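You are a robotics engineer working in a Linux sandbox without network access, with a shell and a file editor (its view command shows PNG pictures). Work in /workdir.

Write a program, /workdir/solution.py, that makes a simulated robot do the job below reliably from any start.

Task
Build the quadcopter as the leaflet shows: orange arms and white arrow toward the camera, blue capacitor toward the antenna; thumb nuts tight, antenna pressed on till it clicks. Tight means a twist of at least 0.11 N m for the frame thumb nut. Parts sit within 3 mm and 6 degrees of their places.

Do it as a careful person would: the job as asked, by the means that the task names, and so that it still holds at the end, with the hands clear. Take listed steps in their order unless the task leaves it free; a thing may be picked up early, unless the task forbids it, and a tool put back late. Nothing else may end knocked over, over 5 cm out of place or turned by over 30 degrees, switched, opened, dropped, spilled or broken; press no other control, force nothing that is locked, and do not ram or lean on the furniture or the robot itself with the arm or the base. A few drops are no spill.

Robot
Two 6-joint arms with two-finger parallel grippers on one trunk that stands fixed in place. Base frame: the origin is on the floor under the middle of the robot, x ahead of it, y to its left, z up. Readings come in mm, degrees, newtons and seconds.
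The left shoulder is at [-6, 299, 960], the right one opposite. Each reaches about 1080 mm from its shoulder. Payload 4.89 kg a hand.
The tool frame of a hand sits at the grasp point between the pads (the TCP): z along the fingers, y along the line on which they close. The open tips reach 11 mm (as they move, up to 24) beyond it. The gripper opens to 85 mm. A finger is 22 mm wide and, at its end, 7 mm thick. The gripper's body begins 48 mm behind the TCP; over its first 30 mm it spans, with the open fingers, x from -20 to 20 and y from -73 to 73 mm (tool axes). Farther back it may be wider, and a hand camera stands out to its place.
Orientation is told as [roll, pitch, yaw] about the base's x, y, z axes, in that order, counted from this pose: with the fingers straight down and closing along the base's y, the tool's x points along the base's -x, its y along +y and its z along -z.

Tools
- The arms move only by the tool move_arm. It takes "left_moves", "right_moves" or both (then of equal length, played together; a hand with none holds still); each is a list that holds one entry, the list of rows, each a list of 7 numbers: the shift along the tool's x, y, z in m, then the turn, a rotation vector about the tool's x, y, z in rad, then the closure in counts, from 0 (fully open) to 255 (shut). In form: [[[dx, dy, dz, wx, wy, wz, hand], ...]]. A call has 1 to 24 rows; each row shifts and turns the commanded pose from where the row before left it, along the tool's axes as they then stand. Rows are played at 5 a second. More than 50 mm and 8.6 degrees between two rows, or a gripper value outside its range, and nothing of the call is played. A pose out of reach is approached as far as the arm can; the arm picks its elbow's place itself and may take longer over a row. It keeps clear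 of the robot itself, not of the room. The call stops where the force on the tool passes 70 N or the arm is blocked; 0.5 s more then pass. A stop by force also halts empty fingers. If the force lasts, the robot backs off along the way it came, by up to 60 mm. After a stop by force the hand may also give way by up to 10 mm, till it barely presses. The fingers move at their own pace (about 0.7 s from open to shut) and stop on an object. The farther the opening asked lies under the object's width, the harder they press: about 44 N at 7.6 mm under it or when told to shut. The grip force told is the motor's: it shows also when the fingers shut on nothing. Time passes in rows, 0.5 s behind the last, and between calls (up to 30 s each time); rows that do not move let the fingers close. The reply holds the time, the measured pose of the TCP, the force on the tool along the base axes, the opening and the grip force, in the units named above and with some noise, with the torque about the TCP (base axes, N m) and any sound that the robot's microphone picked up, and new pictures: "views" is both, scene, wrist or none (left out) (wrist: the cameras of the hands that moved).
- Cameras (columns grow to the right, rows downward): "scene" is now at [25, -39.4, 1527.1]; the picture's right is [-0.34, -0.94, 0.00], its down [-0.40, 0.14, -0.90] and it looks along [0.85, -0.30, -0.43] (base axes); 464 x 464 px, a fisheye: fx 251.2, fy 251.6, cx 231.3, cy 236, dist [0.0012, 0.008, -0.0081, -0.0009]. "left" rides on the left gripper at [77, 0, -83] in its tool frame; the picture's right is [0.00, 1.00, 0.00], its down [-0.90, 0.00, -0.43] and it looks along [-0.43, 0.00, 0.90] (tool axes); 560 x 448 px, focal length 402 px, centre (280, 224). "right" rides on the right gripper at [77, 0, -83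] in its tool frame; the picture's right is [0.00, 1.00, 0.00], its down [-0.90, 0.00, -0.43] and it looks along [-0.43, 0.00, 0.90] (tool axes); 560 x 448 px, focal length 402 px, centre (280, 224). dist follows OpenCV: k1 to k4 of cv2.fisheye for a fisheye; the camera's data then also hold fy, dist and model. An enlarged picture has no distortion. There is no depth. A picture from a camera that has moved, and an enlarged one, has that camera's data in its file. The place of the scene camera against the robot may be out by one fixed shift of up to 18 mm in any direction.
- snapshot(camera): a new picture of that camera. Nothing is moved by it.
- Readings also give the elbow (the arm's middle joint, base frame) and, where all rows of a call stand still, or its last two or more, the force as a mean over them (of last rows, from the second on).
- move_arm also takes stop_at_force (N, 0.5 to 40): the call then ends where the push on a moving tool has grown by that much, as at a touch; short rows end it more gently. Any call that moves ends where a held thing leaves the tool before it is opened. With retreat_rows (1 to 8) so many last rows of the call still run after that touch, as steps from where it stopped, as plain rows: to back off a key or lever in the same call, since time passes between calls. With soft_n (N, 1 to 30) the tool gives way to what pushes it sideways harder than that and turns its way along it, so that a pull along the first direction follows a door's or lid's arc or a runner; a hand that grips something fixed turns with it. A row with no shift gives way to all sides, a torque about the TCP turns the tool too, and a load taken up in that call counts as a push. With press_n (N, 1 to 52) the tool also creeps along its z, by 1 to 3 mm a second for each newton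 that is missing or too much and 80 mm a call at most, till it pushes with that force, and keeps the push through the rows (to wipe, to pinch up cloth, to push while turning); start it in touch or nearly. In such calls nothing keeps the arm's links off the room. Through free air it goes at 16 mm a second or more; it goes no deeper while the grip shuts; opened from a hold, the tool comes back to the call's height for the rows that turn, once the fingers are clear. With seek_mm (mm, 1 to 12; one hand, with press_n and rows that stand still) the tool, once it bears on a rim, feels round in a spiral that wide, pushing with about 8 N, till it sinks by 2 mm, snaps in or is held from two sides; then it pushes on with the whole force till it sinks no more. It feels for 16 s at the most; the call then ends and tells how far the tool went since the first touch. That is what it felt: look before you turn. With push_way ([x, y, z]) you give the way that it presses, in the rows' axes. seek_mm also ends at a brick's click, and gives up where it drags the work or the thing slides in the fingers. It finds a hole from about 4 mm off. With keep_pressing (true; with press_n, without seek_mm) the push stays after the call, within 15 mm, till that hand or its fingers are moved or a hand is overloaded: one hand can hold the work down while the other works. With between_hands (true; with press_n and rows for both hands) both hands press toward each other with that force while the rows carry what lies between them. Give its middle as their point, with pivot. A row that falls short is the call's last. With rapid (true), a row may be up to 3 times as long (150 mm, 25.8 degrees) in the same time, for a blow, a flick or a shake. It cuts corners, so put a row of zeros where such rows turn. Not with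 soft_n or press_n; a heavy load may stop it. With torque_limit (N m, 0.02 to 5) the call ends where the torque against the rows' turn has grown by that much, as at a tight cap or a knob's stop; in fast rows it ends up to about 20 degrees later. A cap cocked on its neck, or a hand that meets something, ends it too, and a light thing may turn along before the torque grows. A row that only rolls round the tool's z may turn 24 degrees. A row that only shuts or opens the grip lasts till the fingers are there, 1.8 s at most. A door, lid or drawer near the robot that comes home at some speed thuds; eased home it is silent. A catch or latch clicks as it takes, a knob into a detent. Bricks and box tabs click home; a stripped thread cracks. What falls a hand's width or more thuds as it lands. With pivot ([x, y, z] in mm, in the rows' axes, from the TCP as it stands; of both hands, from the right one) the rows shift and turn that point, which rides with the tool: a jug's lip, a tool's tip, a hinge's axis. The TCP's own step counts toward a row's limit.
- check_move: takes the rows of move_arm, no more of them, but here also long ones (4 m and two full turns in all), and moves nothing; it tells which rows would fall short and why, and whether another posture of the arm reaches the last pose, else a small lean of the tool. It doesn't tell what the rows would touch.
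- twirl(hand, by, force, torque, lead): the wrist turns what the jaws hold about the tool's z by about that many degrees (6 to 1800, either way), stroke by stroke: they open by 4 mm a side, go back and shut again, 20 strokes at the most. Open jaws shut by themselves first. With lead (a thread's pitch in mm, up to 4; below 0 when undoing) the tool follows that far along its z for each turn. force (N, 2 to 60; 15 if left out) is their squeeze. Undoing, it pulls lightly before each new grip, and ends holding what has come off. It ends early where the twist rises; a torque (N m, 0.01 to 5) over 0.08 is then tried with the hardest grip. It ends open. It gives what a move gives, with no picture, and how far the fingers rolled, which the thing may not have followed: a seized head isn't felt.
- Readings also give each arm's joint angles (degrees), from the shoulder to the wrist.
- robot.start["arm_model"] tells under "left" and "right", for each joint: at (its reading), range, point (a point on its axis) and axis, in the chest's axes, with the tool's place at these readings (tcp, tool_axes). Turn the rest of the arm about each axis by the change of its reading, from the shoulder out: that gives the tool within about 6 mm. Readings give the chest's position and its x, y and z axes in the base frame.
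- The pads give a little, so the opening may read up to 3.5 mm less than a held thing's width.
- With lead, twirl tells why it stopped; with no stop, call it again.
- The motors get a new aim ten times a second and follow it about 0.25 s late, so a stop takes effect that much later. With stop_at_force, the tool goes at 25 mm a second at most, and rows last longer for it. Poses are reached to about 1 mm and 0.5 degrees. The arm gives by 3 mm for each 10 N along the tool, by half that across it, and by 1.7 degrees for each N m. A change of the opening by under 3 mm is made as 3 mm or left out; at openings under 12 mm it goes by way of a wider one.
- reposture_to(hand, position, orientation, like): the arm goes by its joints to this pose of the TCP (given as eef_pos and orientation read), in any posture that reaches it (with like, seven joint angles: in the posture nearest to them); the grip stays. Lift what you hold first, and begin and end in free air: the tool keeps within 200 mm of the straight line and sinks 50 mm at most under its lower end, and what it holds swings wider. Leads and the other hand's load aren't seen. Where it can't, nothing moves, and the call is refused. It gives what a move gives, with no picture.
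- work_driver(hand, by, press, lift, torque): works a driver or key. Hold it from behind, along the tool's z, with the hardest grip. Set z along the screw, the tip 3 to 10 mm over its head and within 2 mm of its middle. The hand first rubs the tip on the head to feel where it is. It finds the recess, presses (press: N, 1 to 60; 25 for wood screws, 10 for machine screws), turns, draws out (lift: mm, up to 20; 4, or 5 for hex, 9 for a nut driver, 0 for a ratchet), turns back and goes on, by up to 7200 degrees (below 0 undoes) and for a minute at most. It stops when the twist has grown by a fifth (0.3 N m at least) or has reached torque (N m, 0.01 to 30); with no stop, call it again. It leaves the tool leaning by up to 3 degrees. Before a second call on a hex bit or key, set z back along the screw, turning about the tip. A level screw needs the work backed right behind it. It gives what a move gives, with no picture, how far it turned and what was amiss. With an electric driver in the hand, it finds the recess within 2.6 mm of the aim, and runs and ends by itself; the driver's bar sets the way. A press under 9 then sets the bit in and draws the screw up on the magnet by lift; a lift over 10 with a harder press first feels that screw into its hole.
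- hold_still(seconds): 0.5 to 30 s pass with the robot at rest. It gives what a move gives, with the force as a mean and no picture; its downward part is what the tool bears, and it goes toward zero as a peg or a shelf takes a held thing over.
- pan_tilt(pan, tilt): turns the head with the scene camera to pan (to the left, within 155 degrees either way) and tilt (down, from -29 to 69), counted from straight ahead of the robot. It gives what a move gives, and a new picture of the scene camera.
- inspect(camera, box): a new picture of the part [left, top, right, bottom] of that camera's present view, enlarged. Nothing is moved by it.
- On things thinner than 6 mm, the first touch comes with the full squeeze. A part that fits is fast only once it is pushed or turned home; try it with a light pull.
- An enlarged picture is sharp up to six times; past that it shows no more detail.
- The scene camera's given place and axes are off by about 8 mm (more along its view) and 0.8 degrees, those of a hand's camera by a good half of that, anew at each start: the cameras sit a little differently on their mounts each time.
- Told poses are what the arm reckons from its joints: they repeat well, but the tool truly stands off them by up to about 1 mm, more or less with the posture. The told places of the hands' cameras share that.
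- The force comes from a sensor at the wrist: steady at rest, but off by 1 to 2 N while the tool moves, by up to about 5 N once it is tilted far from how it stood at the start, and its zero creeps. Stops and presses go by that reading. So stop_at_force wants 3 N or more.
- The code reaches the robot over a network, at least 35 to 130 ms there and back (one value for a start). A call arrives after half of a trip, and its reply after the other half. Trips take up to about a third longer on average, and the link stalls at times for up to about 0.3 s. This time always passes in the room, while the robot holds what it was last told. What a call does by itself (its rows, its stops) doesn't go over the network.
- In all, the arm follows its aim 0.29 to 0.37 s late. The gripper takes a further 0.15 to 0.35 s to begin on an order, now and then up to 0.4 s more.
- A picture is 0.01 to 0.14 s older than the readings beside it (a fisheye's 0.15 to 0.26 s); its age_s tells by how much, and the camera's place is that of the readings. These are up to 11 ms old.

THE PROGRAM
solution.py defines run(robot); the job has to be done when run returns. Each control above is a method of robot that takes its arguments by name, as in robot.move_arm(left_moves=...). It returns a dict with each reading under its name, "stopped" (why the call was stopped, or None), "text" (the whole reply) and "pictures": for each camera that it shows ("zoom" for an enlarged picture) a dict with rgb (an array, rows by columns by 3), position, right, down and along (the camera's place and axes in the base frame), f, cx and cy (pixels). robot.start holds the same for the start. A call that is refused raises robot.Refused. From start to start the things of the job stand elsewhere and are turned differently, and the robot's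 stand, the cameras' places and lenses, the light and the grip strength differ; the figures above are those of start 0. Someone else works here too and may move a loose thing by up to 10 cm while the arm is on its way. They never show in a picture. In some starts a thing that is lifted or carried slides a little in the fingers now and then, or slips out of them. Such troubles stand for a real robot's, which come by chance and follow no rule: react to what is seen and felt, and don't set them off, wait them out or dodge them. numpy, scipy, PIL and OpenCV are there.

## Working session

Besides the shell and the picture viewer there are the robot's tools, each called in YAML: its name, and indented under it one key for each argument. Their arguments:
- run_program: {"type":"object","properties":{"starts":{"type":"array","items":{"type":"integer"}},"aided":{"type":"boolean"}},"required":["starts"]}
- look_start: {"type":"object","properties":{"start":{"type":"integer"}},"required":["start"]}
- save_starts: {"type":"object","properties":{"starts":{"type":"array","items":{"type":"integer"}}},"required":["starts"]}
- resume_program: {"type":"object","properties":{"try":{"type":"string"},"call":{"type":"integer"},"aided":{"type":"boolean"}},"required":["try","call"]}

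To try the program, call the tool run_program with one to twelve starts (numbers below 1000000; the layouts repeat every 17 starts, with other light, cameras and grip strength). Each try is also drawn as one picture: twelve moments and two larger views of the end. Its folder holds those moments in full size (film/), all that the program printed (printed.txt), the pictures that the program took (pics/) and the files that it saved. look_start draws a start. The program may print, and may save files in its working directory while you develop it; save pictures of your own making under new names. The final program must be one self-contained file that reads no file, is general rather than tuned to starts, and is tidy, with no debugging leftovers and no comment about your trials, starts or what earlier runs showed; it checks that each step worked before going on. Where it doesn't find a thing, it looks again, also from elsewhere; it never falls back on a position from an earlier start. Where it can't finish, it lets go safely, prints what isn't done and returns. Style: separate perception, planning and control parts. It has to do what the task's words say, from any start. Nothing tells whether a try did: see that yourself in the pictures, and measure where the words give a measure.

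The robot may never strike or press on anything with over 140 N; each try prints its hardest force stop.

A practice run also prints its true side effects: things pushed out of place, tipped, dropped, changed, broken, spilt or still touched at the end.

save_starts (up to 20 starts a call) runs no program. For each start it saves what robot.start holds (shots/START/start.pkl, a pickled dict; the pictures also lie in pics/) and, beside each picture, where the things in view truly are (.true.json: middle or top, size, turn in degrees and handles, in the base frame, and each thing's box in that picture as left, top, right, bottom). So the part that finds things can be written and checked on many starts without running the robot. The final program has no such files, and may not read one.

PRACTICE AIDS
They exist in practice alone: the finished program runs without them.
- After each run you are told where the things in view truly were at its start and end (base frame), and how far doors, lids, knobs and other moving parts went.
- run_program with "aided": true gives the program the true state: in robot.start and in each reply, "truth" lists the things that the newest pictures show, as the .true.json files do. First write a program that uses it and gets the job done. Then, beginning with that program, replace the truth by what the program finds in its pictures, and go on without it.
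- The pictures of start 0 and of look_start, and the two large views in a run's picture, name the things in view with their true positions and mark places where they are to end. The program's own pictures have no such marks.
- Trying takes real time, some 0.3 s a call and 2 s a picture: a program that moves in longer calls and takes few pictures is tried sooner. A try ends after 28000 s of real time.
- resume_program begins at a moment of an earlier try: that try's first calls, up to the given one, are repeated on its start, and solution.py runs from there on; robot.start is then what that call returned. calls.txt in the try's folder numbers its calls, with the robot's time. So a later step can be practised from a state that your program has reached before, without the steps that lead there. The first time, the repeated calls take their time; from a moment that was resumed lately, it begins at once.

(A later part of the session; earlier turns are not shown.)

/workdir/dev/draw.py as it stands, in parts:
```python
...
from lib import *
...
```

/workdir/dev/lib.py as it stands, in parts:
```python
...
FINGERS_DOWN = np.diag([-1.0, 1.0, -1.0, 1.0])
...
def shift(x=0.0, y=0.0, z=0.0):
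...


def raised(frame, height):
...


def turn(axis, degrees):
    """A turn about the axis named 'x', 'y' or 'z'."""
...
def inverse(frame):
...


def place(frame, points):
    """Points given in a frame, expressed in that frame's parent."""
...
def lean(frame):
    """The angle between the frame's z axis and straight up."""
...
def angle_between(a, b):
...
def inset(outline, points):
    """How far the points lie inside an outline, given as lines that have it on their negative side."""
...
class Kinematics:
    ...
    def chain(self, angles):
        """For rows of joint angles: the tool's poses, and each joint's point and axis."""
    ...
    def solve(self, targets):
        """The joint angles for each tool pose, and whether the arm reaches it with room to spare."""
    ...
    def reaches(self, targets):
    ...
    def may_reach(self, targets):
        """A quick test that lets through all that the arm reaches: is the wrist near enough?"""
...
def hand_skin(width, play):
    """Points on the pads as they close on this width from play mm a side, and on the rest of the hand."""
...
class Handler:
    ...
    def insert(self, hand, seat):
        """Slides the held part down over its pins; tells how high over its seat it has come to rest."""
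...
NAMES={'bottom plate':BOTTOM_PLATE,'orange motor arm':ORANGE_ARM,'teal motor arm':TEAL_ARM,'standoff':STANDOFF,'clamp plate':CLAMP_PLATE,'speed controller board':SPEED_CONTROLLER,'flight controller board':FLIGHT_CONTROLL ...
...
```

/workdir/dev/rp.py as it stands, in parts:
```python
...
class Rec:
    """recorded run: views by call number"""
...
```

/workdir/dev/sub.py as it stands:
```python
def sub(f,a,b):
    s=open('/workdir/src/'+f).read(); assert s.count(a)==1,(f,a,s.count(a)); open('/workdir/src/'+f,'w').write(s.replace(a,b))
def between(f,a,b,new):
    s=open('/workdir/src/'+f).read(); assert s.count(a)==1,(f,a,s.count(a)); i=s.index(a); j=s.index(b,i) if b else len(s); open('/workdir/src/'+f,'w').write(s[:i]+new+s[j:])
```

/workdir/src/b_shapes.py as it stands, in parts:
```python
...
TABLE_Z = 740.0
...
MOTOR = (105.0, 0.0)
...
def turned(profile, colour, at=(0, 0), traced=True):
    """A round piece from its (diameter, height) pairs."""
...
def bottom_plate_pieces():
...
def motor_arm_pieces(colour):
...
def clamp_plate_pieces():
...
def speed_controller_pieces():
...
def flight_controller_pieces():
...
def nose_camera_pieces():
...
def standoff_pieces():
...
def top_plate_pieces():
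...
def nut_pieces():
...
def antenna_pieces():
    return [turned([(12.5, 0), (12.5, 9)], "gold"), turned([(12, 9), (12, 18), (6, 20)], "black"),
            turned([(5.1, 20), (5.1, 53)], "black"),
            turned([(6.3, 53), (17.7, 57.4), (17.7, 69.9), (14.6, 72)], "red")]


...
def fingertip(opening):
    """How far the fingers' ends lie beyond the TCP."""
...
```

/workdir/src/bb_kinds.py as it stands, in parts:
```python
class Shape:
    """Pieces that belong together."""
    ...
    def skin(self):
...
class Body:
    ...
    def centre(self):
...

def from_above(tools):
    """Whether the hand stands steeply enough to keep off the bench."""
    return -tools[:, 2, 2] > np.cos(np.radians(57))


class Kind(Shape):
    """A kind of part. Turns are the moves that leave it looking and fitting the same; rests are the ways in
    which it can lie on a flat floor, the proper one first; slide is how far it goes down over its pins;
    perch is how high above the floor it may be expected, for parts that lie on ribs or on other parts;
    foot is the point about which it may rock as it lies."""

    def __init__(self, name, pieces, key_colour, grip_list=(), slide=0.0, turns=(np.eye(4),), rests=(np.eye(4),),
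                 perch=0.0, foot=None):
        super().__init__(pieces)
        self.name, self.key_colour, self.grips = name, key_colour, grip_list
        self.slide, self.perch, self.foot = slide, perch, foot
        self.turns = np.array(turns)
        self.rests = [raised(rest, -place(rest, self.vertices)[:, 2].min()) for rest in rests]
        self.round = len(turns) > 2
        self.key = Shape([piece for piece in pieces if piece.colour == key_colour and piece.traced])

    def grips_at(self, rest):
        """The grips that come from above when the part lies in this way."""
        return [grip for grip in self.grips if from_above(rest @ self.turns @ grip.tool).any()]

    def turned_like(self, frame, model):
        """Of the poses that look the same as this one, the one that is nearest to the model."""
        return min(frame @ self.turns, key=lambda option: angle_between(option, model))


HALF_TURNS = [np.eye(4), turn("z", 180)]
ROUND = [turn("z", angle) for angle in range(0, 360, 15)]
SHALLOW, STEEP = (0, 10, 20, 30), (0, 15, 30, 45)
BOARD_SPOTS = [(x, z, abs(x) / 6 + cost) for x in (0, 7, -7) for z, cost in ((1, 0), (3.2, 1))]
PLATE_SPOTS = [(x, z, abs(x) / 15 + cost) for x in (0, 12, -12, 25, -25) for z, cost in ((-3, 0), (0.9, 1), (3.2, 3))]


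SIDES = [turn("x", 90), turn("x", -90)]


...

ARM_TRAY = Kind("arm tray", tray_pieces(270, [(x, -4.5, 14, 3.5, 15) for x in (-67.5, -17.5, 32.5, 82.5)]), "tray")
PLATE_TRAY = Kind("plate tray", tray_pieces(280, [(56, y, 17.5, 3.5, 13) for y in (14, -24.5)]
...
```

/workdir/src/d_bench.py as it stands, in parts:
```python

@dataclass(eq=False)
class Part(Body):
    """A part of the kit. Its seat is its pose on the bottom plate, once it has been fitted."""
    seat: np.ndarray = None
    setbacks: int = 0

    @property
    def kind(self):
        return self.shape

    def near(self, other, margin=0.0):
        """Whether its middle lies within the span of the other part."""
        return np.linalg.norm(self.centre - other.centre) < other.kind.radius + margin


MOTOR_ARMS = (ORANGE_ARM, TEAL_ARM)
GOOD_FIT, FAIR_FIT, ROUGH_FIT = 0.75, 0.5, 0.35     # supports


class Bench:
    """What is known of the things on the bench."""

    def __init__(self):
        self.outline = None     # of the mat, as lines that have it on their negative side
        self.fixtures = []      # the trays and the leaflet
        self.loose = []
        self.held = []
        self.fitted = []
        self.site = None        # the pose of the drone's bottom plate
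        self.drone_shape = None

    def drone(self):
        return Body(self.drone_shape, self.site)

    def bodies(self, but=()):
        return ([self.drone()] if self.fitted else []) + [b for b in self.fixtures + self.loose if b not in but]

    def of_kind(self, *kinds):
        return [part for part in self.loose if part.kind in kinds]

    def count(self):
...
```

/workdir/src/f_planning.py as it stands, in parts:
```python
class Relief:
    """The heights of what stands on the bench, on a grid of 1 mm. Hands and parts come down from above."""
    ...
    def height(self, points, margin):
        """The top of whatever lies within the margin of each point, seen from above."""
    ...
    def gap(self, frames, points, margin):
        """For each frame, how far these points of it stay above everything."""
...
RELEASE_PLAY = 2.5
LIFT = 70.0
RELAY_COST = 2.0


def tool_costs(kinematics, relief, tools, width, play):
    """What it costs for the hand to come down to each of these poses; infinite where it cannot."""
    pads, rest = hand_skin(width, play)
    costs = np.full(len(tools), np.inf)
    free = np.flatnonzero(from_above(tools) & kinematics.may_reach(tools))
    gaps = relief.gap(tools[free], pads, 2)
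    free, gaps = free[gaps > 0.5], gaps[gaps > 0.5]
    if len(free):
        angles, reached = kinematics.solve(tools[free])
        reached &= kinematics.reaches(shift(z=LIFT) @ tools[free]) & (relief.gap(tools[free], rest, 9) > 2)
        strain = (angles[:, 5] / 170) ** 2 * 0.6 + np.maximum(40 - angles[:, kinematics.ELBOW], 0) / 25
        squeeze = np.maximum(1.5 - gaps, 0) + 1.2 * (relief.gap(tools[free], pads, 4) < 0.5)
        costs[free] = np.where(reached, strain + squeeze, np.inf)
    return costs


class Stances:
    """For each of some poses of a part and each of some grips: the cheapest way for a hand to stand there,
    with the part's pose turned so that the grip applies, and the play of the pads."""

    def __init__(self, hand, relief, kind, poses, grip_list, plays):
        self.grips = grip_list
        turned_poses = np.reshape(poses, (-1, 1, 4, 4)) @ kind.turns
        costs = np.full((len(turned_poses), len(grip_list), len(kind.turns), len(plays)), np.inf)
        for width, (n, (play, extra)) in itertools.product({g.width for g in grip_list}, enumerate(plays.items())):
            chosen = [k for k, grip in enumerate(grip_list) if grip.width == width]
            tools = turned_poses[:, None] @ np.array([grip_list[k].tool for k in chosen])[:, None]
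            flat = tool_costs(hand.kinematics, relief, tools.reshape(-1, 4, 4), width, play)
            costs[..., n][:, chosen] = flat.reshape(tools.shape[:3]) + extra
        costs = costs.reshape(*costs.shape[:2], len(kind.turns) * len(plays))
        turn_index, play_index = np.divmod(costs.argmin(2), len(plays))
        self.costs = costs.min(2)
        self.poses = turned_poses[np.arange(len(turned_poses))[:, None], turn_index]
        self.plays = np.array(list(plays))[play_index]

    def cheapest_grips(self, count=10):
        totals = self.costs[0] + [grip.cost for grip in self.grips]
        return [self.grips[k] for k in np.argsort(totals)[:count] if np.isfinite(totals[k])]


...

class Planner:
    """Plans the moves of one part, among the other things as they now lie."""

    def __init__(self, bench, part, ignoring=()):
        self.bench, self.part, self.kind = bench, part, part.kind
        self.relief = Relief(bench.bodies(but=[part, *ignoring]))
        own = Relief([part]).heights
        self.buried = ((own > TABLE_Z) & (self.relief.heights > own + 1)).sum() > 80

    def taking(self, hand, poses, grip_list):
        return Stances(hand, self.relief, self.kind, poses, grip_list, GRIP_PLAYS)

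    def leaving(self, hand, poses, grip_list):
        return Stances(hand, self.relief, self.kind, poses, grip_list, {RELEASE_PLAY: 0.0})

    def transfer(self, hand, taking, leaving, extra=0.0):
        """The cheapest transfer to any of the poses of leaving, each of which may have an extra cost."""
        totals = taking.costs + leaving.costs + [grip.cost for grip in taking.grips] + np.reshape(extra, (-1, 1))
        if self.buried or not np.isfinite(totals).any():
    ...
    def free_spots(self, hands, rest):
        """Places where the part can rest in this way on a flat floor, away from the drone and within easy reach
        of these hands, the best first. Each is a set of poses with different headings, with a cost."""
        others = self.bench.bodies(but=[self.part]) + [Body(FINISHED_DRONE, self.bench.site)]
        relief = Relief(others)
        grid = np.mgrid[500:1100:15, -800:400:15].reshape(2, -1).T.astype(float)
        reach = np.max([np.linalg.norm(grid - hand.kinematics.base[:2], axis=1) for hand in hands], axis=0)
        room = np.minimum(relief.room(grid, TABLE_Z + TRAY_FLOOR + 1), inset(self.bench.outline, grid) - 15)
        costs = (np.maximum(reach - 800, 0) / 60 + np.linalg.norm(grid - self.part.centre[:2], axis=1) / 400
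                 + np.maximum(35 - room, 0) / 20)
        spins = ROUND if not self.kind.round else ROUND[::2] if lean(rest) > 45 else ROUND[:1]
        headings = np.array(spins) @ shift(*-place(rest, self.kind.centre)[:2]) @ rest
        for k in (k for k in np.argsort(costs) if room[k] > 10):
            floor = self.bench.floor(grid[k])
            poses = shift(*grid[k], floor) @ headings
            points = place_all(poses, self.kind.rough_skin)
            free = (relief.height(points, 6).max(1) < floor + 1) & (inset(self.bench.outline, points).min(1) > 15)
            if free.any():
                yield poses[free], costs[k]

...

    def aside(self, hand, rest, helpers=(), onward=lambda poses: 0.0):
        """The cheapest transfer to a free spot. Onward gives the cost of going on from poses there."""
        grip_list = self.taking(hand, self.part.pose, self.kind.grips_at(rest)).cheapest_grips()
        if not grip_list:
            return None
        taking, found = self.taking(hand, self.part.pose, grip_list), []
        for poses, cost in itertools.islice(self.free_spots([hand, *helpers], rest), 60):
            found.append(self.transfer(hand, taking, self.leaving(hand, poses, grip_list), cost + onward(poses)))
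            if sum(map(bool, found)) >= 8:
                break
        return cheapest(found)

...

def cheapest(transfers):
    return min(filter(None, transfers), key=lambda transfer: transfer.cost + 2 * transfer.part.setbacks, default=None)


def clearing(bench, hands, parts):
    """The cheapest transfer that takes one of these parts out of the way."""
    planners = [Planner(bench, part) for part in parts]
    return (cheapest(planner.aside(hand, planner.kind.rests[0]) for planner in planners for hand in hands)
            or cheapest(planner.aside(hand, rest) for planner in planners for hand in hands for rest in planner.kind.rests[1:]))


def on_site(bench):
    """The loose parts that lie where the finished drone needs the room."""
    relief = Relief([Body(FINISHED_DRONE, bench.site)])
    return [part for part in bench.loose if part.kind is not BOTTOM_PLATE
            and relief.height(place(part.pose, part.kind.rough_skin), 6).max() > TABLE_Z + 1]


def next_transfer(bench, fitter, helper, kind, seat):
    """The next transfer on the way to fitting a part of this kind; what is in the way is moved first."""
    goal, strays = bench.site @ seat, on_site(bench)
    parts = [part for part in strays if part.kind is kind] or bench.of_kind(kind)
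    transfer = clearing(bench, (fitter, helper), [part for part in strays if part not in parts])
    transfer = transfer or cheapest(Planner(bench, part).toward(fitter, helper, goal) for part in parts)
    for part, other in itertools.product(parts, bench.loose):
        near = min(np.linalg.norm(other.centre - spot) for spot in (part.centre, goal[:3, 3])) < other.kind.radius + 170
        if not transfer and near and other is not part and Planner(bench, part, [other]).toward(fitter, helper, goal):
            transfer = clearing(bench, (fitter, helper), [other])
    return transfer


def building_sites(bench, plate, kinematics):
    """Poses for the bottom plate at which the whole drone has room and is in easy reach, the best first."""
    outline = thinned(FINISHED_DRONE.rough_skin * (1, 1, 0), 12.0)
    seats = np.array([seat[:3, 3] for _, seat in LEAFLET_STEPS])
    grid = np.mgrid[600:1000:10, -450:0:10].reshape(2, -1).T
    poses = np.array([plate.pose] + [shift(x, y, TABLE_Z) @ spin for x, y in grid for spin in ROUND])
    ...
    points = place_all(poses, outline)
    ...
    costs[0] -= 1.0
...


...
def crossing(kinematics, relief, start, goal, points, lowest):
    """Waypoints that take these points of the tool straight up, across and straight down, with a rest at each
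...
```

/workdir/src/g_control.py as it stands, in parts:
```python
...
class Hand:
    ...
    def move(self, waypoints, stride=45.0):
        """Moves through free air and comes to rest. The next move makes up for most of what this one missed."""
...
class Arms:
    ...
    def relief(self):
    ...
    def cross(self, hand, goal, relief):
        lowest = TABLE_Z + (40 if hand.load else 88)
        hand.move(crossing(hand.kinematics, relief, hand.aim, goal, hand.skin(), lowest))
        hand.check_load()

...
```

View /workdir/pics/a.png

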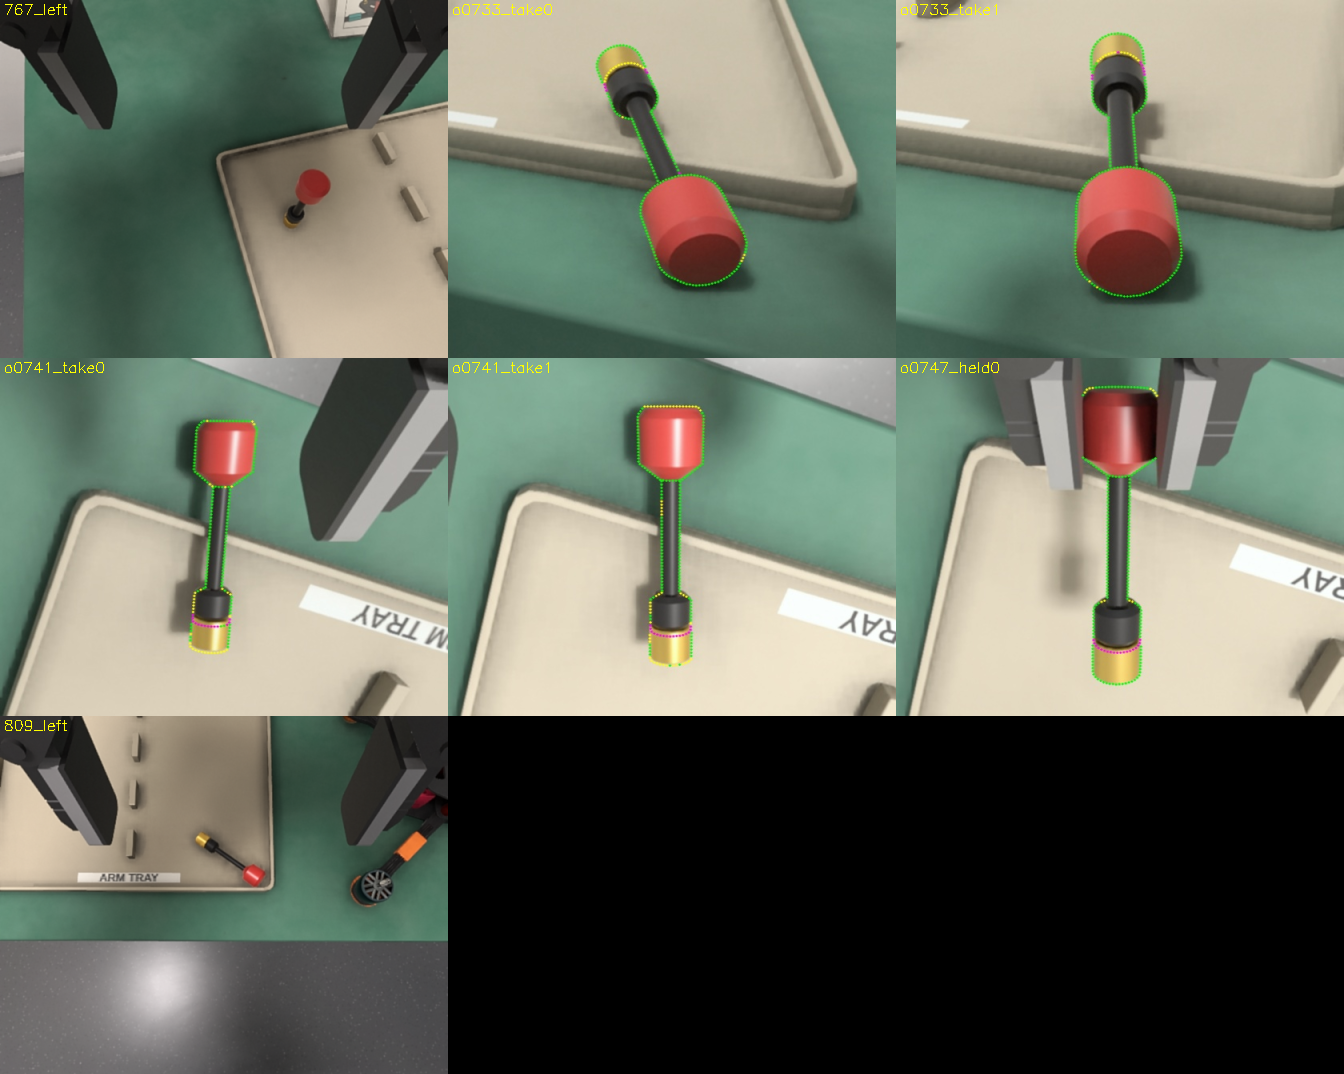

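```bash
cd /workdir; grep "plan " runs/024_start23/log.txt | cut -c1-175; cat dev/t28.py; cat dev/begin.py; cat dev/rl.py
```

```text
#57 plan bottom plate right False 0.39 (802.64 -175.70 740.21 y106.97 l0.09) (810.00 -170.00 740.00 y105.00 l0.00) grip [0.00 0.00 -23.69 | 0.00 0.00 0.00] 5.00
#76 plan orange motor arm right True 2.86 (740.82 -54.49 744.08 y84.45 l6.39) (781.67 -144.71 751.06 y149.75 l0.08) grip [-41.64 0.00 -26.10 | 0.00 -15.00 0.00] 5.00
#100 plan orange motor arm left False 3.06 (843.07 146.14 750.74 y-90.52 l2.30) (691.99 -35.00 741.92 y0.00 l5.40) grip [-48.00 0.00 -21.58 | 0.00 0.00 0.00] 5.00
#120 plan orange motor arm right True 0.05 (692.66 -35.15 743.64 y0.16 l5.28) (821.85 -134.00 751.09 y59.78 l0.06) grip [-48.00 0.00 -21.58 | 0.00 0.00 0.00] 5.00
#146 plan teal motor arm right True 0.68 (791.60 147.96 756.65 y-89.92 l0.78) (838.17 -195.21 751.10 y-30.15 l0.01) grip [-48.00 0.00 -21.58 | 0.00 0.00 0.00] 5.00
#172 plan teal motor arm left False 5.05 (888.22 164.21 754.94 y-90.96 l0.04) (691.99 -35.00 741.92 y0.00 l5.40) grip [-48.00 0.00 -25.38 | 0.00 0.00 0.00] 5.00
#191 plan teal motor arm right True 0.32 (692.33 -35.00 743.01 y0.20 l5.58) (797.61 -205.98 751.12 y-120.28 l0.02) grip [-48.00 0.00 -21.58 | 0.00 0.00 0.00] 5.00
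#217 plan clamp plate right True 0.15 (703.72 -604.21 750.92 y-40.62 l0.29) (810.03 -170.04 755.97 y-75.14 l0.02) grip [-13.00 0.00 -32.46 | 0.00 0.00 0.00] 5.00
#241 plan speed controller right True 0.69 (834.25 -394.71 744.28 y-89.85 l0.04) (809.79 -169.93 761.67 y104.79 l0.03) grip [0.00 0.00 -23.31 | 0.00 0.00 0.00] 5.00
#267 plan flight controller right False 5.48 (725.99 -400.49 744.02 y-109.81 l0.01) (740.00 -395.00 744.00 y-60.00 l0.00) grip [-0.00 7.00 -25.92 | 0.00 0.00 -90.00] 5.00
#286 plan flight controller right True 0.95 (739.84 -394.71 744.40 y-60.09 l0.20) (810.07 -170.25 769.91 y104.89 l0.09) grip [0.00 0.00 -23.72 | 0.00 0.00 0.00] 5.00
#312 plan nose camera left False 6.07 (983.31 230.91 739.76 y-28.59 l0.00) (705.77 -35.00 740.00 y0.00 l0.00) grip [7.62 0.00 -30.38 | 0.00 -15.00 0.00] 5.00
#331 plan nose camera right True 1.38 (705.05 -35.09 740.07 y0.28 l0.13) (793.89 -110.05 751.37 y104.97 l0.05) grip [1.50 0.00 -29.63 | 0.00 0.00 0.00] 5.00
#356 plan standoff right True 1.30 (904.94 -437.16 744.01 y-13.01 l0.01) (781.39 -144.54 758.94 y-59.77 l0.03) grip [0.00 0.00 -37.59 | 0.00 0.00 0.00] 5.00
#381 plan standoff right True 1.33 (762.14 -510.03 743.97 y-14.53 l0.01) (821.99 -133.85 758.42 y90.25 l0.10) grip [0.00 0.00 -37.59 | 0.00 0.00 0.00] 5.00
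#405 plan standoff right True 2.06 (801.42 -360.05 744.16 y-10.26 l0.05) (838.47 -195.45 758.61 y-44.92 l0.10) grip [0.00 0.00 -43.59 | 0.00 0.00 0.00] 5.00
#430 plan standoff right True 6.73 (686.78 -446.52 745.32 y-167.25 l90.00) (798.14 -206.22 758.88 y-0.08 l0.17) grip [22.39 0.00 -36.63 | 0.00 -45.00 0.00] 5.00
#456 plan top plate right True 1.15 (818.49 -588.37 752.74 y-1.09 l0.17) (809.55 -170.04 786.73 y-74.85 l0.09) grip [0.00 0.00 -20.59 | 0.00 0.00 0.00] 5.00
#482 plan thumb nut right True 0.00 (820.02 -525.08 744.04 y-18.76 l0.00) (781.54 -144.54 789.03 y14.83 l0.04) grip [0.00 0.00 -27.52 | 0.00 0.00 0.00] 5.00
#537 plan thumb nut right False 3.67 (902.56 -334.00 740.00 y-90.68 l0.01) (845.00 -305.00 740.02 y0.00 l0.00) grip [7.50 0.00 -27.52 | 0.00 0.00 0.00] 5.00
#556 plan thumb nut right True 0.00 (844.44 -304.80 740.19 y0.21 l0.19) (838.81 -195.61 789.28 y0.05 l0.05) grip [0.00 0.00 -27.52 | 0.00 0.00 0.00] 5.00
#610 plan thumb nut right False 4.58 (914.40 -471.01 744.18 y-3.75 l0.00) (860.00 -425.00 744.02 y-15.00 l0.00) grip [5.10 0.00 -31.23 | 0.00 -12.00 0.00] 5.00
#628 plan thumb nut right True 0.00 (860.12 -424.83 743.92 y-15.39 l0.29) (821.92 -134.87 789.35 y14.56 l0.13) grip [0.00 0.00 -27.52 | 0.00 0.00 0.00] 5.00
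#687 plan thumb nut right False 4.80 (867.79 -520.54 744.04 y-88.09 l0.00) (815.00 -545.00 744.02 y-15.00 l0.00) grip [-7.50 0.00 -27.52 | 0.00 0.00 0.00] 5.00
#706 plan thumb nut right True 0.00 (814.40 -544.39 744.07 y-14.97 l0.23) (796.89 -207.35 788.87 y-0.61 l0.03) grip [0.00 0.00 -27.52 | 0.00 0.00 0.00] 5.00
#762 plan antenna left False 2.90 (853.44 226.68 743.80 y-11.64 l0.02) (710.00 -35.00 740.00 y-30.00 l0.00) grip [0.00 0.00 -77.51 | 0.00 0.00 0.00] 5.00
#781 plan antenna right True 0.00 (710.05 -35.03 739.22 y15.08 l0.23) (829.95 -249.66 755.25 y-0.64 l0.10) grip [0.00 0.00 -77.51 | 0.00 0.00 0.00] 5.00
# dry run of the planner from a survey state
from rp import *
def dry(job,name):
    b=job.bench; out=[]; t0=time.time(); job.scout.find=lambda kind:None if b.of_kind(kind) else (_ for _ in ()).throw(Impasse('none '+kind.name))
    def carry(t):
        g=inverse(FINGERS_DOWN)@t.grip.tool; ti=lambda T:round(float(180-lean(T@t.grip.tool)))
        out.append('%s%s %s c%.1f t%d/%d p%.0f%s'%(t.hand.side[0].upper(),'' if t.final else '~',t.part.kind.name[:6],t.cost,ti(t.start),ti(t.goal),t.play,'' if t.final else ' ->(%d,%d,%d)'%(*t.goal[:2,3],heading(t.goal))))
        t.part.pose=t.goal
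        if t.final: b.add_to_drone(t.part,inverse(b.site)@t.goal)
        return t.final
    job.carry_out=carry; DEV['quiet']=True; DEV['limit']=0; DEV['troubles']=0
    try:
        job.persist(job.place_bottom_plate)
        for kind,seat in LEAFLET_STEPS: job.persist(job.advance,kind,seat)
        res='OK'
    except Impasse as e: res='FAIL %s'%e
    print(name,res,fmt(b.site),len(out),'%.0fs'%(time.time()-t0),' | '.join(out),flush=True)
if __name__=='__main__':
  for run in sys.argv[1:]:
    r=Rec(run,0); r.state('survey'); dry(r.job,run)
def begin(robot,run,tag):
    robot=Spy(robot); first=_pickle.load(open('/workdir/runs/%s/replies.pkl'%run,'rb'))[2]
    robot.start={**{k:first[k] for k in('arm_model','chest position','chest axes')},**robot.start}
    if 'left_eef_pos' not in robot.start: robot.start.update(robot.hold_still(seconds=0.5))
    job=Job(robot); restore(job,_pickle.load(open('/workdir/runs/%s/state_%s.pkl'%(run,tag),'rb'))); return job
import sys,pickle,glob
f=open(glob.glob('/workdir/runs/%s'%sys.argv[1])[0]+'/replies.pkl','rb'); a,b=int(sys.argv[2]),int(sys.argv[3]); n=0
while n<=b:
    try: name,kw,r=pickle.load(f)
    except Exception: break
    if n>=a:
        side='left' if 'left_moves' in kw or kw.get('camera')=='left' else 'right'
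        rows=kw.get(side+'_moves',[[]])[0]
        print(n,name,side[0],len(rows),{k:v for k,v in kw.items() if 'moves' not in k},'hand',rows[-1][-1] if rows else '',*[r.get(k) for k in('time',side+'_eef_pos',side+'_gripper_width',side+'_grip_force',side+'_force','heard')],(r.get('stopped') or '')[:150])
    n+=1
```

```bash
cd /workdir; cp -r src src_024; cat > /tmp/t.py <<'EOF'
import sys; sys.path.insert(0,'/workdir/dev')
from rp import *
r=Rec('024_start19',0); k=r.job.arms.right.kinematics
print(k.points, k.axes, k.tool)
for yaw in (0,90,180,270):
  for tilt in (0,30,45,60):
    T=shift(780,-300,745)@turn('z',yaw)@turn('y',-tilt)@FINGERS_DOWN@shift(z=-24)
    a,ok=k.solve([T]); _,P,_=k.chain(a); print(yaw,tilt,ok,a.round(0),(P[0,2:,2]-740).round(0), place(inverse(T),P[0,3:]).round(0).tolist())
print([len(x) for x in hand_skin(17,5.0)])
EOF
python3 /tmp/t.py
```

```text
[[  59.9 -419.9  960. ]
 [ 132.3 -302.4  960. ]
 [   1.7 -375.8 1378.7]
 [ 322.9 -573.9 1273. ]
 [ 389.6 -465.8 1273. ]
 [ 474.7 -518.3 1173. ]] [[ 0.00000000e+00  0.00000000e+00  1.00000000e+00]
 [ 5.25000995e-01  8.51101613e-01  0.00000000e+00]
 [ 5.25000995e-01  8.51101613e-01  0.00000000e+00]
 [-5.25000995e-01 -8.51101613e-01  0.00000000e+00]
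 [-8.51101609e-01  5.25000992e-01  1.00000189e-04]
 [-9.99999990e-05  9.99999990e-05 -9.99999990e-01]] [[-1.0000e+00 -4.0000e-04 -1.0000e-04  4.7470e+02]
 [-4.0000e-04  1.0000e+00  1.0000e-04 -5.1830e+02]
 [ 1.0000e-04  1.0000e-04 -1.0000e+00  1.0309e+03]
 [ 0.0000e+00  0.0000e+00  0.0000e+00  1.0000e+00]]
0 0 [ True] [[ -1.  47.  81. 128.  90.  -1.]] [512. 271. 271. 171.] [[103.0, -125.0, -242.0], [100.0, 2.0, -242.0], [0.0, 0.0, -142.0]]
0 30 [ True] [[ -1.  45. 105. 179.  89.  -1.]] [523. 185. 185. 149.] [[103.0, -125.0, -244.0], [100.0, 2.0, -242.0], [0.0, 0.0, -142.0]]
0 45 [ True] [[ -2.  50. 110. 205.  89.  -1.]] [492. 122. 122. 122.] [[102.0, -125.0, -244.0], [100.0, 2.0, -242.0], [0.0, 0.0, -142.0]]
0 60 [ True] [[ -2.  59. 110. 230.  89.  -1.]] [437.  51.  51.  88.] [[102.0, -126.0, -245.0], [100.0, 1.0, -242.0], [0.0, 0.0, -142.0]]
90 0 [ True] [[ -1.  47.  81. 128.  90. -91.]] [512. 271. 271. 171.] [[125.0, 103.0, -242.0], [-2.0, 100.0, -242.0], [-0.0, 0.0, -142.0]]
90 30 [ True] [[ -12.   48.   84.  125.   61. -104.]] [506. 247. 247. 149.] [[84.0, 123.0, -304.0], [-23.0, 97.0, -242.0], [-0.0, 0.0, -142.0]]
90 45 [ True] [[ -16.   51.   83.  118.   47. -112.]] [489. 220. 220. 122.] [[48.0, 128.0, -328.0], [-38.0, 93.0, -242.0], [-0.0, 0.0, -142.0]]
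90 60 [ True] [[ -19.   55.   79.  105.   35. -125.]] [462. 188. 188.  88.] [[2.0, 124.0, -346.0], [-57.0, 82.0, -242.0], [-0.0, 0.0, -142.0]]
180 0 [False] [[ -1.  47.  81. 128.  90. 179.]] [512. 271. 271. 171.] [[-103.0, 125.0, -242.0], [-100.0, -2.0, -242.0], [-0.0, -0.0, -142.0]]
180 30 [False] [[ -1.  66.  40.  76.  90. 179.]] [394. 285. 285. 149.] [[-102.0, 126.0, -241.0], [-100.0, -1.0, -242.0], [-0.0, -0.0, -142.0]]
180 45 [False] [[ -1.  89.  24.  33.  91. 180.]] [231.  81.  81. -36.] [[-6.0, 125.0, -77.0], [-5.0, -2.0, -78.0], [20.0, -2.0, 61.0]]
180 60 [False] [[ -1. 108.  24. -42.  92.  -4.]] [  89. -174. -174.  -84.] [[142.0, 120.0, 135.0], [143.0, -7.0, 134.0], [11.0, -5.0, 184.0]]
270 0 [ True] [[ -1.  47.  81. 128.  90.  89.]] [512. 271. 271. 171.] [[-125.0, -103.0, -242.0], [2.0, -100.0, -242.0], [0.0, -0.0, -142.0]]
270 30 [ True] [[  9.  53.  74. 121. 120. 101.]] [478. 245. 245. 149.] [[-127.0, -78.0, -179.0], [-18.0, -98.0, -242.0], [0.0, -0.0, -142.0]]
270 45 [ True] [[ 13.  58.  69. 113. 133. 108.]] [448. 216. 216. 122.] [[-119.0, -66.0, -155.0], [-32.0, -95.0, -242.0], [-0.0, -0.0, -142.0]]
270 60 [ True] [[ 16.  64.  62. 100. 146. 120.]] [409. 182. 182.  88.] [[-111.0, -51.0, -137.0], [-51.0, -86.0, -242.0], [-0.0, -0.0, -142.0]]
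[960, 943]
```

```bash
cd /workdir; cat > /tmp/e2.py <<'EOF'
import sys; sys.path.insert(0,'/workdir/dev')
from sub import *
between('bb_kinds.py','@dataclass(eq=False)\nclass Grip:','ARM_TRAY = Kind','''@dataclass(eq=False)
class Grip:
    tool: np.ndarray    # the tool's pose in the part's frame
    width: float
    cost: float
    fits: bool          # whether the part can be fitted with it, or only moved
    plunge: float       # how much farther the fingers go down if they meet nothing


def grips(width, spots, tilts=(0, 15, 30), sides=(0, 180), frame=np.eye(4), fits=True, deepest=np.inf):
    """Grips that close along the y axis of a frame on the part. Each spot is the x and z of the fingertips and
    a cost. The hand may lean by the tilts in the plane of its pads, with its camera on either side.
    Thin parts need all the depth there is: beside them the fingers feel their way down to the deepest z."""
    found = []
    for (x, z, cost), side, tilt in itertools.product(spots, sides, sorted({*tilts, *(-t for t in tilts)})):
        tips = frame @ shift(x, 0, z + 6 * np.sin(np.radians(abs(tilt)))) @ turn("z", side)
        tool = tips @ turn("y", tilt) @ FINGERS_DOWN @ shift(z=-fingertip(width))
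        found.append(Grip(tool, width, cost + (tilt < 0) * 0.3 + (side != 0) * 0.7, fits, max(z - deepest, 0)))
    return found


def grips_round(width, frame, depths=(6, 3.2, 1), cost=0.0, angles=range(0, 360, 15), sides=(0, 180)):
    """Grips from all round the y axis of a frame on the part. The fingertips reach past it by the depths."""
    found = []
    for angle, side, depth, offset in itertools.product(angles, sides, depths, (0, 7.5, -7.5)):
        tips = frame @ turn("y", angle) @ turn("z", side) @ shift(offset, 0, -depth)
        shallow = max(depths) - depth
        found.append(Grip(tips @ FINGERS_DOWN @ shift(z=-fingertip(width)), width,
                          cost + shallow / 4 + abs(offset) / 10, False, min(shallow, 3)))
    return found


class Kind(Shape):
    """A kind of part. Spare grips serve when it has fallen or lies in a tight place; turns are the moves that
    leave it looking and fitting the same; rests are the ways in which it can be laid on a flat floor, the proper
    one first; slide is how far it goes down over its pins; perch is how high above the floor it may be expected,
    for parts that lie on ribs or on other parts; foot is the point about which it may rock as it lies."""

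    def __init__(self, name, pieces, key_colour, grip_list=(), spare_grips=(), slide=0.0, turns=(np.eye(4),),
                 rests=(np.eye(4),), perch=0.0, foot=None):
        super().__init__(pieces)
        self.name, self.key_colour, self.grips, self.spare_grips = name, key_colour, grip_list, spare_grips
        self.slide, self.perch, self.foot = slide, perch, foot
        self.turns = np.array(turns)
        self.rests = [raised(rest, -place(rest, self.vertices)[:, 2].min()) for rest in rests]
        self.round = len(turns) > 2
        self.key = Shape([piece for piece in pieces if piece.colour == key_colour and piece.traced])

    def turned_like(self, frame, model):
        """Of the poses that look the same as this one, the one that is nearest to the model."""
        options = frame @ self.turns
        return options[np.einsum("nij,ij->n", options[:, :3, :3], model[:3, :3]).argmax()]

    def alike(self, a, b, apart, turned_by):
        """Whether two poses differ by less than so many mm and degrees."""
        a = self.turned_like(a, b)
        angle = lean(inverse(b) @ a) if self.round else angle_between(a, b)
        return np.linalg.norm(place(a, self.centre) - place(b, self.centre)) < apart and angle < turned_by


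HALF_TURNS = [np.eye(4), turn("z", 180)]
ROUND = [turn("z", angle) for angle in range(0, 360, 15)]
SIDES = [turn("x", 90), turn("x", -90)]
UPSIDE_DOWN = turn("y", 180)
# A flat part is turned over by standing it on its edge, leaning so that it tips the right way up.
FLAT_RESTS = [np.eye(4), turn("y", 75), turn("y", -75), UPSIDE_DOWN]
SHALLOW, STEEP = (0, 10, 20, 30), (0, 15, 30, 45)
ACROSS = (75, 90, 105)
FACE_DEPTHS = (7, 3.2, 1, -1.5)
BOARD_SPOTS = [(x, z, abs(x) / 6 + cost) for x in (0, 7, -7) for z, cost in ((1, 0), (3.2, 1))]
PLATE_SPOTS = [(x, z, abs(x) / 15 + cost) for x in (0, 12, -12, 25, -25) for z, cost in ((-3, 0), (0.9, 1), (3.2, 3))]


def motor_arm(colour):
    held = grips(12.4, [(48, -3, 0), (48, 0.8, 0.8)]) + grips(12, [(72, -2, 2.5), (24, 0.8, 2.5)])
    for spin in ROUND[::2]:
        held += grips(28, [(0, 11, 3)], STEEP, [0], shift(*MOTOR) @ spin, fits=False)
    spare = grips_round(12.4, shift(48, 0, 4)) + grips_round(28, shift(*MOTOR, 13), cost=1)
    for width, x, z, cost in ((7.4, 48, 4, 0), (6.8, 74, 3.6, 1), (4.5, 5, 2.5, 3)):
        spare += grips_round(width, shift(x, 0, z) @ SIDES[0], FACE_DEPTHS, cost)
    return Kind(f"{colour} motor arm", motor_arm_pieces(colour), colour, held, spare, slide=44, foot=(*MOTOR, -11),
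                rests=[turn("y", -5.4), np.eye(4), *(turn("y", -3.7) @ side for side in SIDES)])


BOTTOM_PLATE = Kind("bottom plate", bottom_plate_pieces(), "black", grips(58, [(0, 4, 0), (0, 7, 1)], STEEP),
                    [grip for x in (22, -22) for grip in grips_round(58, shift(x, 0, 9.8))])
ORANGE_ARM, TEAL_ARM = motor_arm("orange"), motor_arm("teal")
CLAMP_PLATE = Kind("clamp plate", clamp_plate_pieces(), "black",
                   grips(33.5, [(13, 9, 0)], STEEP) + grips(33.5, [(13, 9, 0)], STEEP, frame=turn("z", 90), fits=False),
                   grips_round(58, shift(z=1.2), cost=1) + grips_round(33.5, shift(15.25, 0, 15), angles=(-60, 60)),
                   slide=39, turns=HALF_TURNS, rests=FLAT_RESTS, perch=9)
SPEED_CONTROLLER = Kind("speed controller", speed_controller_pieces(), "red",
                        grips(42, BOARD_SPOTS, SHALLOW, deepest=-2),
                        [grip for x in (0, 9, -9) for grip in grips_round(42, shift(x, 0, 4))],
                        slide=18.5, rests=FLAT_RESTS)
FLIGHT_CONTROLLER = Kind("flight controller", flight_controller_pieces(), "blue",
                         grips(39, BOARD_SPOTS, SHALLOW, deepest=-2)
                         + grips(39, BOARD_SPOTS, SHALLOW, frame=turn("z", 90), fits=False, deepest=-2),
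                         [grip for x in (9, -9) for grip in grips_round(39, shift(x, 0, 4))]
                         + grips_round(39, shift(z=4) @ turn("z", 90)), slide=10.5, rests=FLAT_RESTS)
NOSE_CAMERA = Kind("nose camera", nose_camera_pieces(), "crimson",
                   grips(32, [(-1.5, 6, 0), (-1.5, 11, 0.4), (3, 11, 1)], STEEP)
                   + grips(28.5, [(0, 6, 2)], STEEP, frame=shift(4.2) @ turn("z", 90), fits=False),
                   grips_round(32, shift(-1.5, 0, 12), FACE_DEPTHS)
                   + grips_round(24.6, shift(-2, 0, 12.3) @ SIDES[0], FACE_DEPTHS)
                   + grips_round(28.5, shift(4.2, 0, 15) @ turn("z", 90), (7, 4), cost=2),
                   slide=12, rests=[np.eye(4), turn("y", -90), *SIDES, UPSIDE_DOWN])
STANDOFF = Kind("standoff", standoff_pieces(), "red",
                grips(10.5, [(0, 13, 0), (0, 19, 0.8), (5, 15, 1), (-5, 15, 1)], STEEP, [0]),
                grips_round(10.5, shift(z=21), angles=range(-120, 121, 15), sides=[0])
                + grips_round(28, shift(z=14) @ SIDES[0], FACE_DEPTHS, cost=0.5, angles=[0], sides=[0]), slide=36.5,
                turns=ROUND + [shift(z=28) @ turn("x", 180) @ spin for spin in ROUND], rests=[np.eye(4), turn("y", 90)])
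TOP_PLATE = Kind("top plate", top_plate_pieces(), "black", grips(58, PLATE_SPOTS, SHALLOW, [0], deepest=-5),
                 grips_round(58, shift(z=1.2)) + grips_round(58, shift(28, 0, 1.2), cost=1),
                 slide=8.5, turns=HALF_TURNS, rests=FLAT_RESTS, perch=9)
NUT = Kind("thumb nut", nut_pieces(), "gold",
           grips(17, [(0, 3, 0)], [0], [0])
           + grips(17, [(x, z, 0.1 + abs(x) / 6 + (z - 3) / 3) for x in (0, 4, -4, 7.5, -7.5) for z in (3, 6)],
                   (0, 12, 24, 36), [0], fits=False),
           grips_round(17, shift(z=7.3), sides=[0])
           + grips_round(11.9, shift(z=6) @ SIDES[0], FACE_DEPTHS, cost=0.5, angles=[0]),
           slide=6, turns=ROUND, rests=[np.eye(4), turn("y", 90), UPSIDE_DOWN])
ANTENNA = Kind("antenna", antenna_pieces(), "red",
               grips(17.6, [(0, 53, 0)], (0, 15), [0])
               + grips(17.6, [(0, 53, 0), (2, 54, 0.5), (-2, 54, 0.5)], (30, 45), [0], fits=False),
               grips_round(17.6, shift(z=63), angles=range(-120, 121, 15), sides=[0])
               + grips_round(12.3, shift(z=10), cost=1, angles=ACROSS)
               + grips_round(5.1, shift(z=36), cost=1, angles=ACROSS),
               slide=8, turns=ROUND, rests=[np.eye(4), turn("y", 87.5)])

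''')
sub('b_shapes.py','''turned([(12.5, 0), (12.5, 9)], "gold"), turned([(12, 9), (12, 18), (6, 20)], "black")''','''turned([(12.5, 0), (12.5, 10.7)], "gold"), turned([(12, 10.7), (12, 18), (6, 20)], "black")''')

between('f_planning.py','def tool_costs(','class Stances:','''def from_above(tools):
    """Whether the hand stands steeply enough to come down on a thing, with its pads about level with each other."""
    return (-tools[:, 2, 2] > np.cos(np.radians(62))) & (np.abs(tools[:, 2, 1]) < 0.6)


def tool_costs(kinematics, relief, tools, width, play):
    """What it costs for the hand to come down to each of these poses; infinite where it cannot."""
    pads, rest = hand_skin(width, play)
    costs = np.full(len(tools), np.inf)
    free = np.flatnonzero(from_above(tools) & kinematics.may_reach(tools))
    free = free[relief.gap(tools[free], pads[::12], 2) > 0.5]
    gaps = relief.gap(tools[free], pads, 2)
    free, gaps = free[gaps > 0.5], gaps[gaps > 0.5]
    if len(free):
        angles, reached = kinematics.solve(tools[free])
        reached &= kinematics.reaches(shift(z=LIFT) @ tools[free]) & (relief.gap(tools[free], rest, 9) > 2)
        wrist = kinematics.chain(angles)[1][:, 3:5]
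        reached &= (wrist[..., 2] - relief.height(wrist, WRIST_RADIUS) > WRIST_RADIUS).all(1)
        strain = (angles[:, 5] / 170) ** 2 * 0.6 + np.maximum(40 - angles[:, kinematics.ELBOW], 0) / 25
        slant = np.degrees(np.arccos(np.minimum(-tools[free, 2, 2], 1))) / 24 + 4 * np.abs(tools[free, 2, 1])
        squeeze = np.maximum(1.5 - gaps, 0) + 1.2 * (relief.gap(tools[free], pads, 4) < 0.5)
        costs[free] = np.where(reached, strain + slant + squeeze, np.inf)
    return costs


@lru_cache(maxsize=None)
def grips_at(kind, number):
    """The grips that keep the hand off a bare floor on which the part lies in the rest with this number."""
    usable = set()
    for grip in (*kind.grips, *kind.spare_grips):
        tools = kind.rests[number] @ kind.turns @ grip.tool
        tools = tools[from_above(tools) & (np.abs(tools[:, 2, 1]) < 0.1)]
        points = np.vstack(hand_skin(grip.width, RELEASE_PLAY))
        if ((tools[:, 2, :3] @ points.T).min(1, initial=np.inf) + tools[:, 2, 3] > 0.5).any():
            usable.add(grip)
    return usable


''')
sub('f_planning.py','''LIFT = 70.0
''','''LIFT = 70.0
WRIST_RADIUS = 55
''')
between('f_planning.py','class Planner:','    def taking(','''class Planner:
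    """Plans the moves of one part, among the other things as they now lie. A thorough plan uses spare grips too."""

    def __init__(self, bench, part, thorough=False, ignoring=()):
        self.bench, self.part, self.kind, self.thorough = bench, part, part.kind, thorough
        self.grips = [*part.kind.grips, *part.kind.spare_grips] if thorough else part.kind.grips
        self.relief = Relief(bench.bodies(but=[part, *ignoring]))
        own = Relief([part]).heights
        self.buried = ((own > TABLE_Z) & (self.relief.heights > own + 1)).sum() > 80

''')
sub('f_planning.py','''        costs = (np.maximum(reach - 800, 0) / 60 + np.linalg.norm(grid - self.part.centre[:2], axis=1) / 400
                 + np.maximum(35 - room, 0) / 20)
''','''        costs = (np.maximum(reach - 800, 0) / 60 + np.linalg.norm(grid - self.part.centre[:2], axis=1) / 400
                 + np.maximum(35 - room, 0) / 20 + np.maximum(110 - inset(self.bench.outline, grid), 0) / 50)
''')
sub('f_planning.py','''ROUND[::2] if lean(rest) > 45 else ROUND[:1]''','''ROUND[::2] if 45 < lean(rest) < 135 else ROUND[:1]''')
between('f_planning.py','    def aside(self','def cheapest(','''    def aside(self, hand, number, helpers=(), onward=lambda poses: 0.0):
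        """The cheapest transfer to a free spot, where the part is left in the rest with this number.
        Onward gives the cost of going on from poses there."""
        grip_list = [grip for grip in self.grips if grip in grips_at(self.kind, number)]
        grip_list = grip_list and self.taking(hand, self.part.pose, grip_list).cheapest_grips()
        if not grip_list or self.buried:
            return None
        taking, found = self.taking(hand, self.part.pose, grip_list), []
        for poses, cost in itertools.islice(self.free_spots([hand, *helpers], self.kind.rests[number]), 60):
            found.append(self.transfer(hand, taking, self.leaving(hand, poses, grip_list), cost + onward(poses)))
            if sum(map(bool, found)) >= (4 if self.thorough else 8):
                break
        return cheapest(found)

    def relay(self, fitter, helper, number, grip_list, extra=0.0):
        """The cheapest transfer to a spot where the fitting hand can take the part with one of these grips."""
        def onward(poses):
            return (self.taking(fitter, poses, grip_list).costs + extra).min(1) + RELAY_COST

        return cheapest([self.aside(fitter, number, (), onward), self.aside(helper, number, [fitter], onward)])

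    def righting(self, fitter, helper):
        """The cheapest transfer that lays a fallen part so that it can be turned toward upright from there."""
        levels = [round(lean(rest) / 90) for rest in self.kind.rests]
        for level in (1, 2):
            nearer = set().union(*(grips_at(self.kind, n) for n in range(len(levels)) if levels[n] == level - 1))
            found = []
            for number in (n for n in range(len(levels)) if levels[n] == level):
                shared = [grip for grip in self.grips if grip in nearer and grip in grips_at(self.kind, number)]
                found.append(shared and self.relay(fitter, helper, number, sorted(shared, key=lambda g: g.cost)[:12]))
            if any(found):
                return cheapest(found)
        return None

    def toward(self, fitter, helper, goal):
        """The next transfer on the part's way to its seat: straight there, to a spot where the fitting hand can
        get a better grip on it, or, if it has fallen, to a spot where it can be righted."""
        fitting = [grip for grip in self.kind.grips if grip.fits]
        direct = self.direct(fitter, goal, fitting)
        seat_grips = self.leaving(fitter, goal, fitting).cheapest_grips()
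        if direct:
            direct.final = True
        if not seat_grips or direct and direct.cost < RELAY_COST + 1.5:
            return direct
        seating = self.leaving(fitter, goal, seat_grips).costs + [grip.cost for grip in seat_grips]
        transfer = cheapest([direct, self.relay(fitter, helper, 0, seat_grips, seating)])
        if transfer or not self.thorough or lean(self.kind.turned_like(self.part.pose, np.eye(4))) < 20:
            return transfer
        return self.righting(fitter, helper)


''')
between('f_planning.py','def clearing(','def on_site(','''def clearing(bench, hands, parts):
    """The cheapest transfer that takes one of these parts out of the way, leaving it upright if it can."""
    for thorough, upright in ((False, True), (True, True), (True, False)):
        planners = [Planner(bench, part, thorough) for part in parts]
        transfer = cheapest(planner.aside(hand, number) for planner in planners for hand in hands
                            for number in ([0] if upright else range(1, len(planner.kind.rests))))
        if transfer:
            return transfer
    return None


''')
between('f_planning.py','def next_transfer(','def building_sites(','''def next_transfer(bench, fitter, helper, kind, seat):
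    """The next transfer on the way to fitting a part of this kind; what is in the way is moved first."""
    goal, strays = bench.site @ seat, on_site(bench)
    parts = [part for part in strays if part.kind is kind] or bench.of_kind(kind)
    transfer = clearing(bench, (fitter, helper), [part for part in strays if part not in parts])
    for thorough in (False, True):
        transfer = transfer or cheapest(Planner(bench, part, thorough).toward(fitter, helper, goal) for part in parts)
        for part, other in itertools.product(parts, bench.loose):
            near = part.near(other, 170) or part.at(goal).near(other, 170)
            if not transfer and near and other is not part:
                if Planner(bench, part, thorough, [other]).toward(fitter, helper, goal):
                    transfer = clearing(bench, (fitter, helper), [other])
    return transfer


''')
sub('d_bench.py','''        return self.shape

    def near(''','''        return self.shape

    def at(self, new_pose):
        return Part(self.shape, new_pose)

    def near(''')
sub('g_control.py','''        lowest = TABLE_Z + (40 if hand.load else 88)
        hand.move(crossing(hand.kinematics, relief, hand.aim, goal, hand.skin(), lowest))
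''','''        lowest, stride = (TABLE_Z + 35, 20) if hand.load else (TABLE_Z + 88, 45)
        hand.move(crossing(hand.kinematics, relief, hand.aim, goal, hand.skin(), lowest), stride)
''')
EOF
python3 /tmp/e2.py && python3 build.py && cat > dev/t34.py <<'EOF'
from rp import *
t=time.time()
for k in NAMES.values():
    t=time.time(); S=[grips_at(k,n) for n in range(len(k.rests))]
    print(k.name,len(k.grips),len(k.spare_grips),[round(lean(r)) for r in k.rests],'%.1fs'%(time.time()-t)); print(np.array([[len(a&b) for a in S] for b in S]))
EOF
python3 dev/t34.py
```

```text
bottom plate 28 864 [0] 0.0s
[[190]]
orange motor arm 124 2592 [5, 0, 90, 90] 0.2s
[[343 342   2   2]
 [342 392   2   2]
 [  2   2 361   0]
 [  2   2   0 361]]
teal motor arm 124 2592 [5, 0, 90, 90] 0.2s
[[343 342   2   2]
 [342 392   2   2]
 [  2   2 361   0]
 [  2   2   0 361]]
standoff 28 165 [0, 90] 0.0s
[[101   7]
 [  7  47]]
clamp plate 28 468 [0, 75, 75, 180] 0.0s
[[ 36  21  21   0]
 [ 21 335 335  30]
 [ 21 335 335  30]
 [  0  30  30 138]]
speed controller 84 1296 [0, 75, 75, 180] 0.1s
[[114  16  22   0]
 [ 16 402   0   2]
 [ 22   0 458   6]
 [  0   2   6 120]]
flight controller 168 1296 [0, 75, 75, 180] 0.1s
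[[162  12  12   0]
 [ 12 246   0   0]
 [ 12   0 246   0]
 [  0   0   0  66]]
nose camera 56 1440 [0, 90, 90, 90, 180] 0.1s
[[266   8   9   9   0]
 [  8 212   9   9   8]
 [  9   9 255   0   3]
 [  9   9   0 255   3]
 [  0   8   3   3 214]]
top plate 105 864 [0, 75, 75, 180] 0.1s
[[ 30  10  10   0]
 [ 10 690 690   0]
 [ 10 690 690   0]
 [  0   0   0  20]]
thumb nut 71 240 [0, 90, 180] 0.0s
[[ 94   2   0]
 [  2 106   0]
 [  0   0  16]]
antenna 15 261 [0, 88] 0.0s
[[ 96  26]
 [ 26 154]]
```

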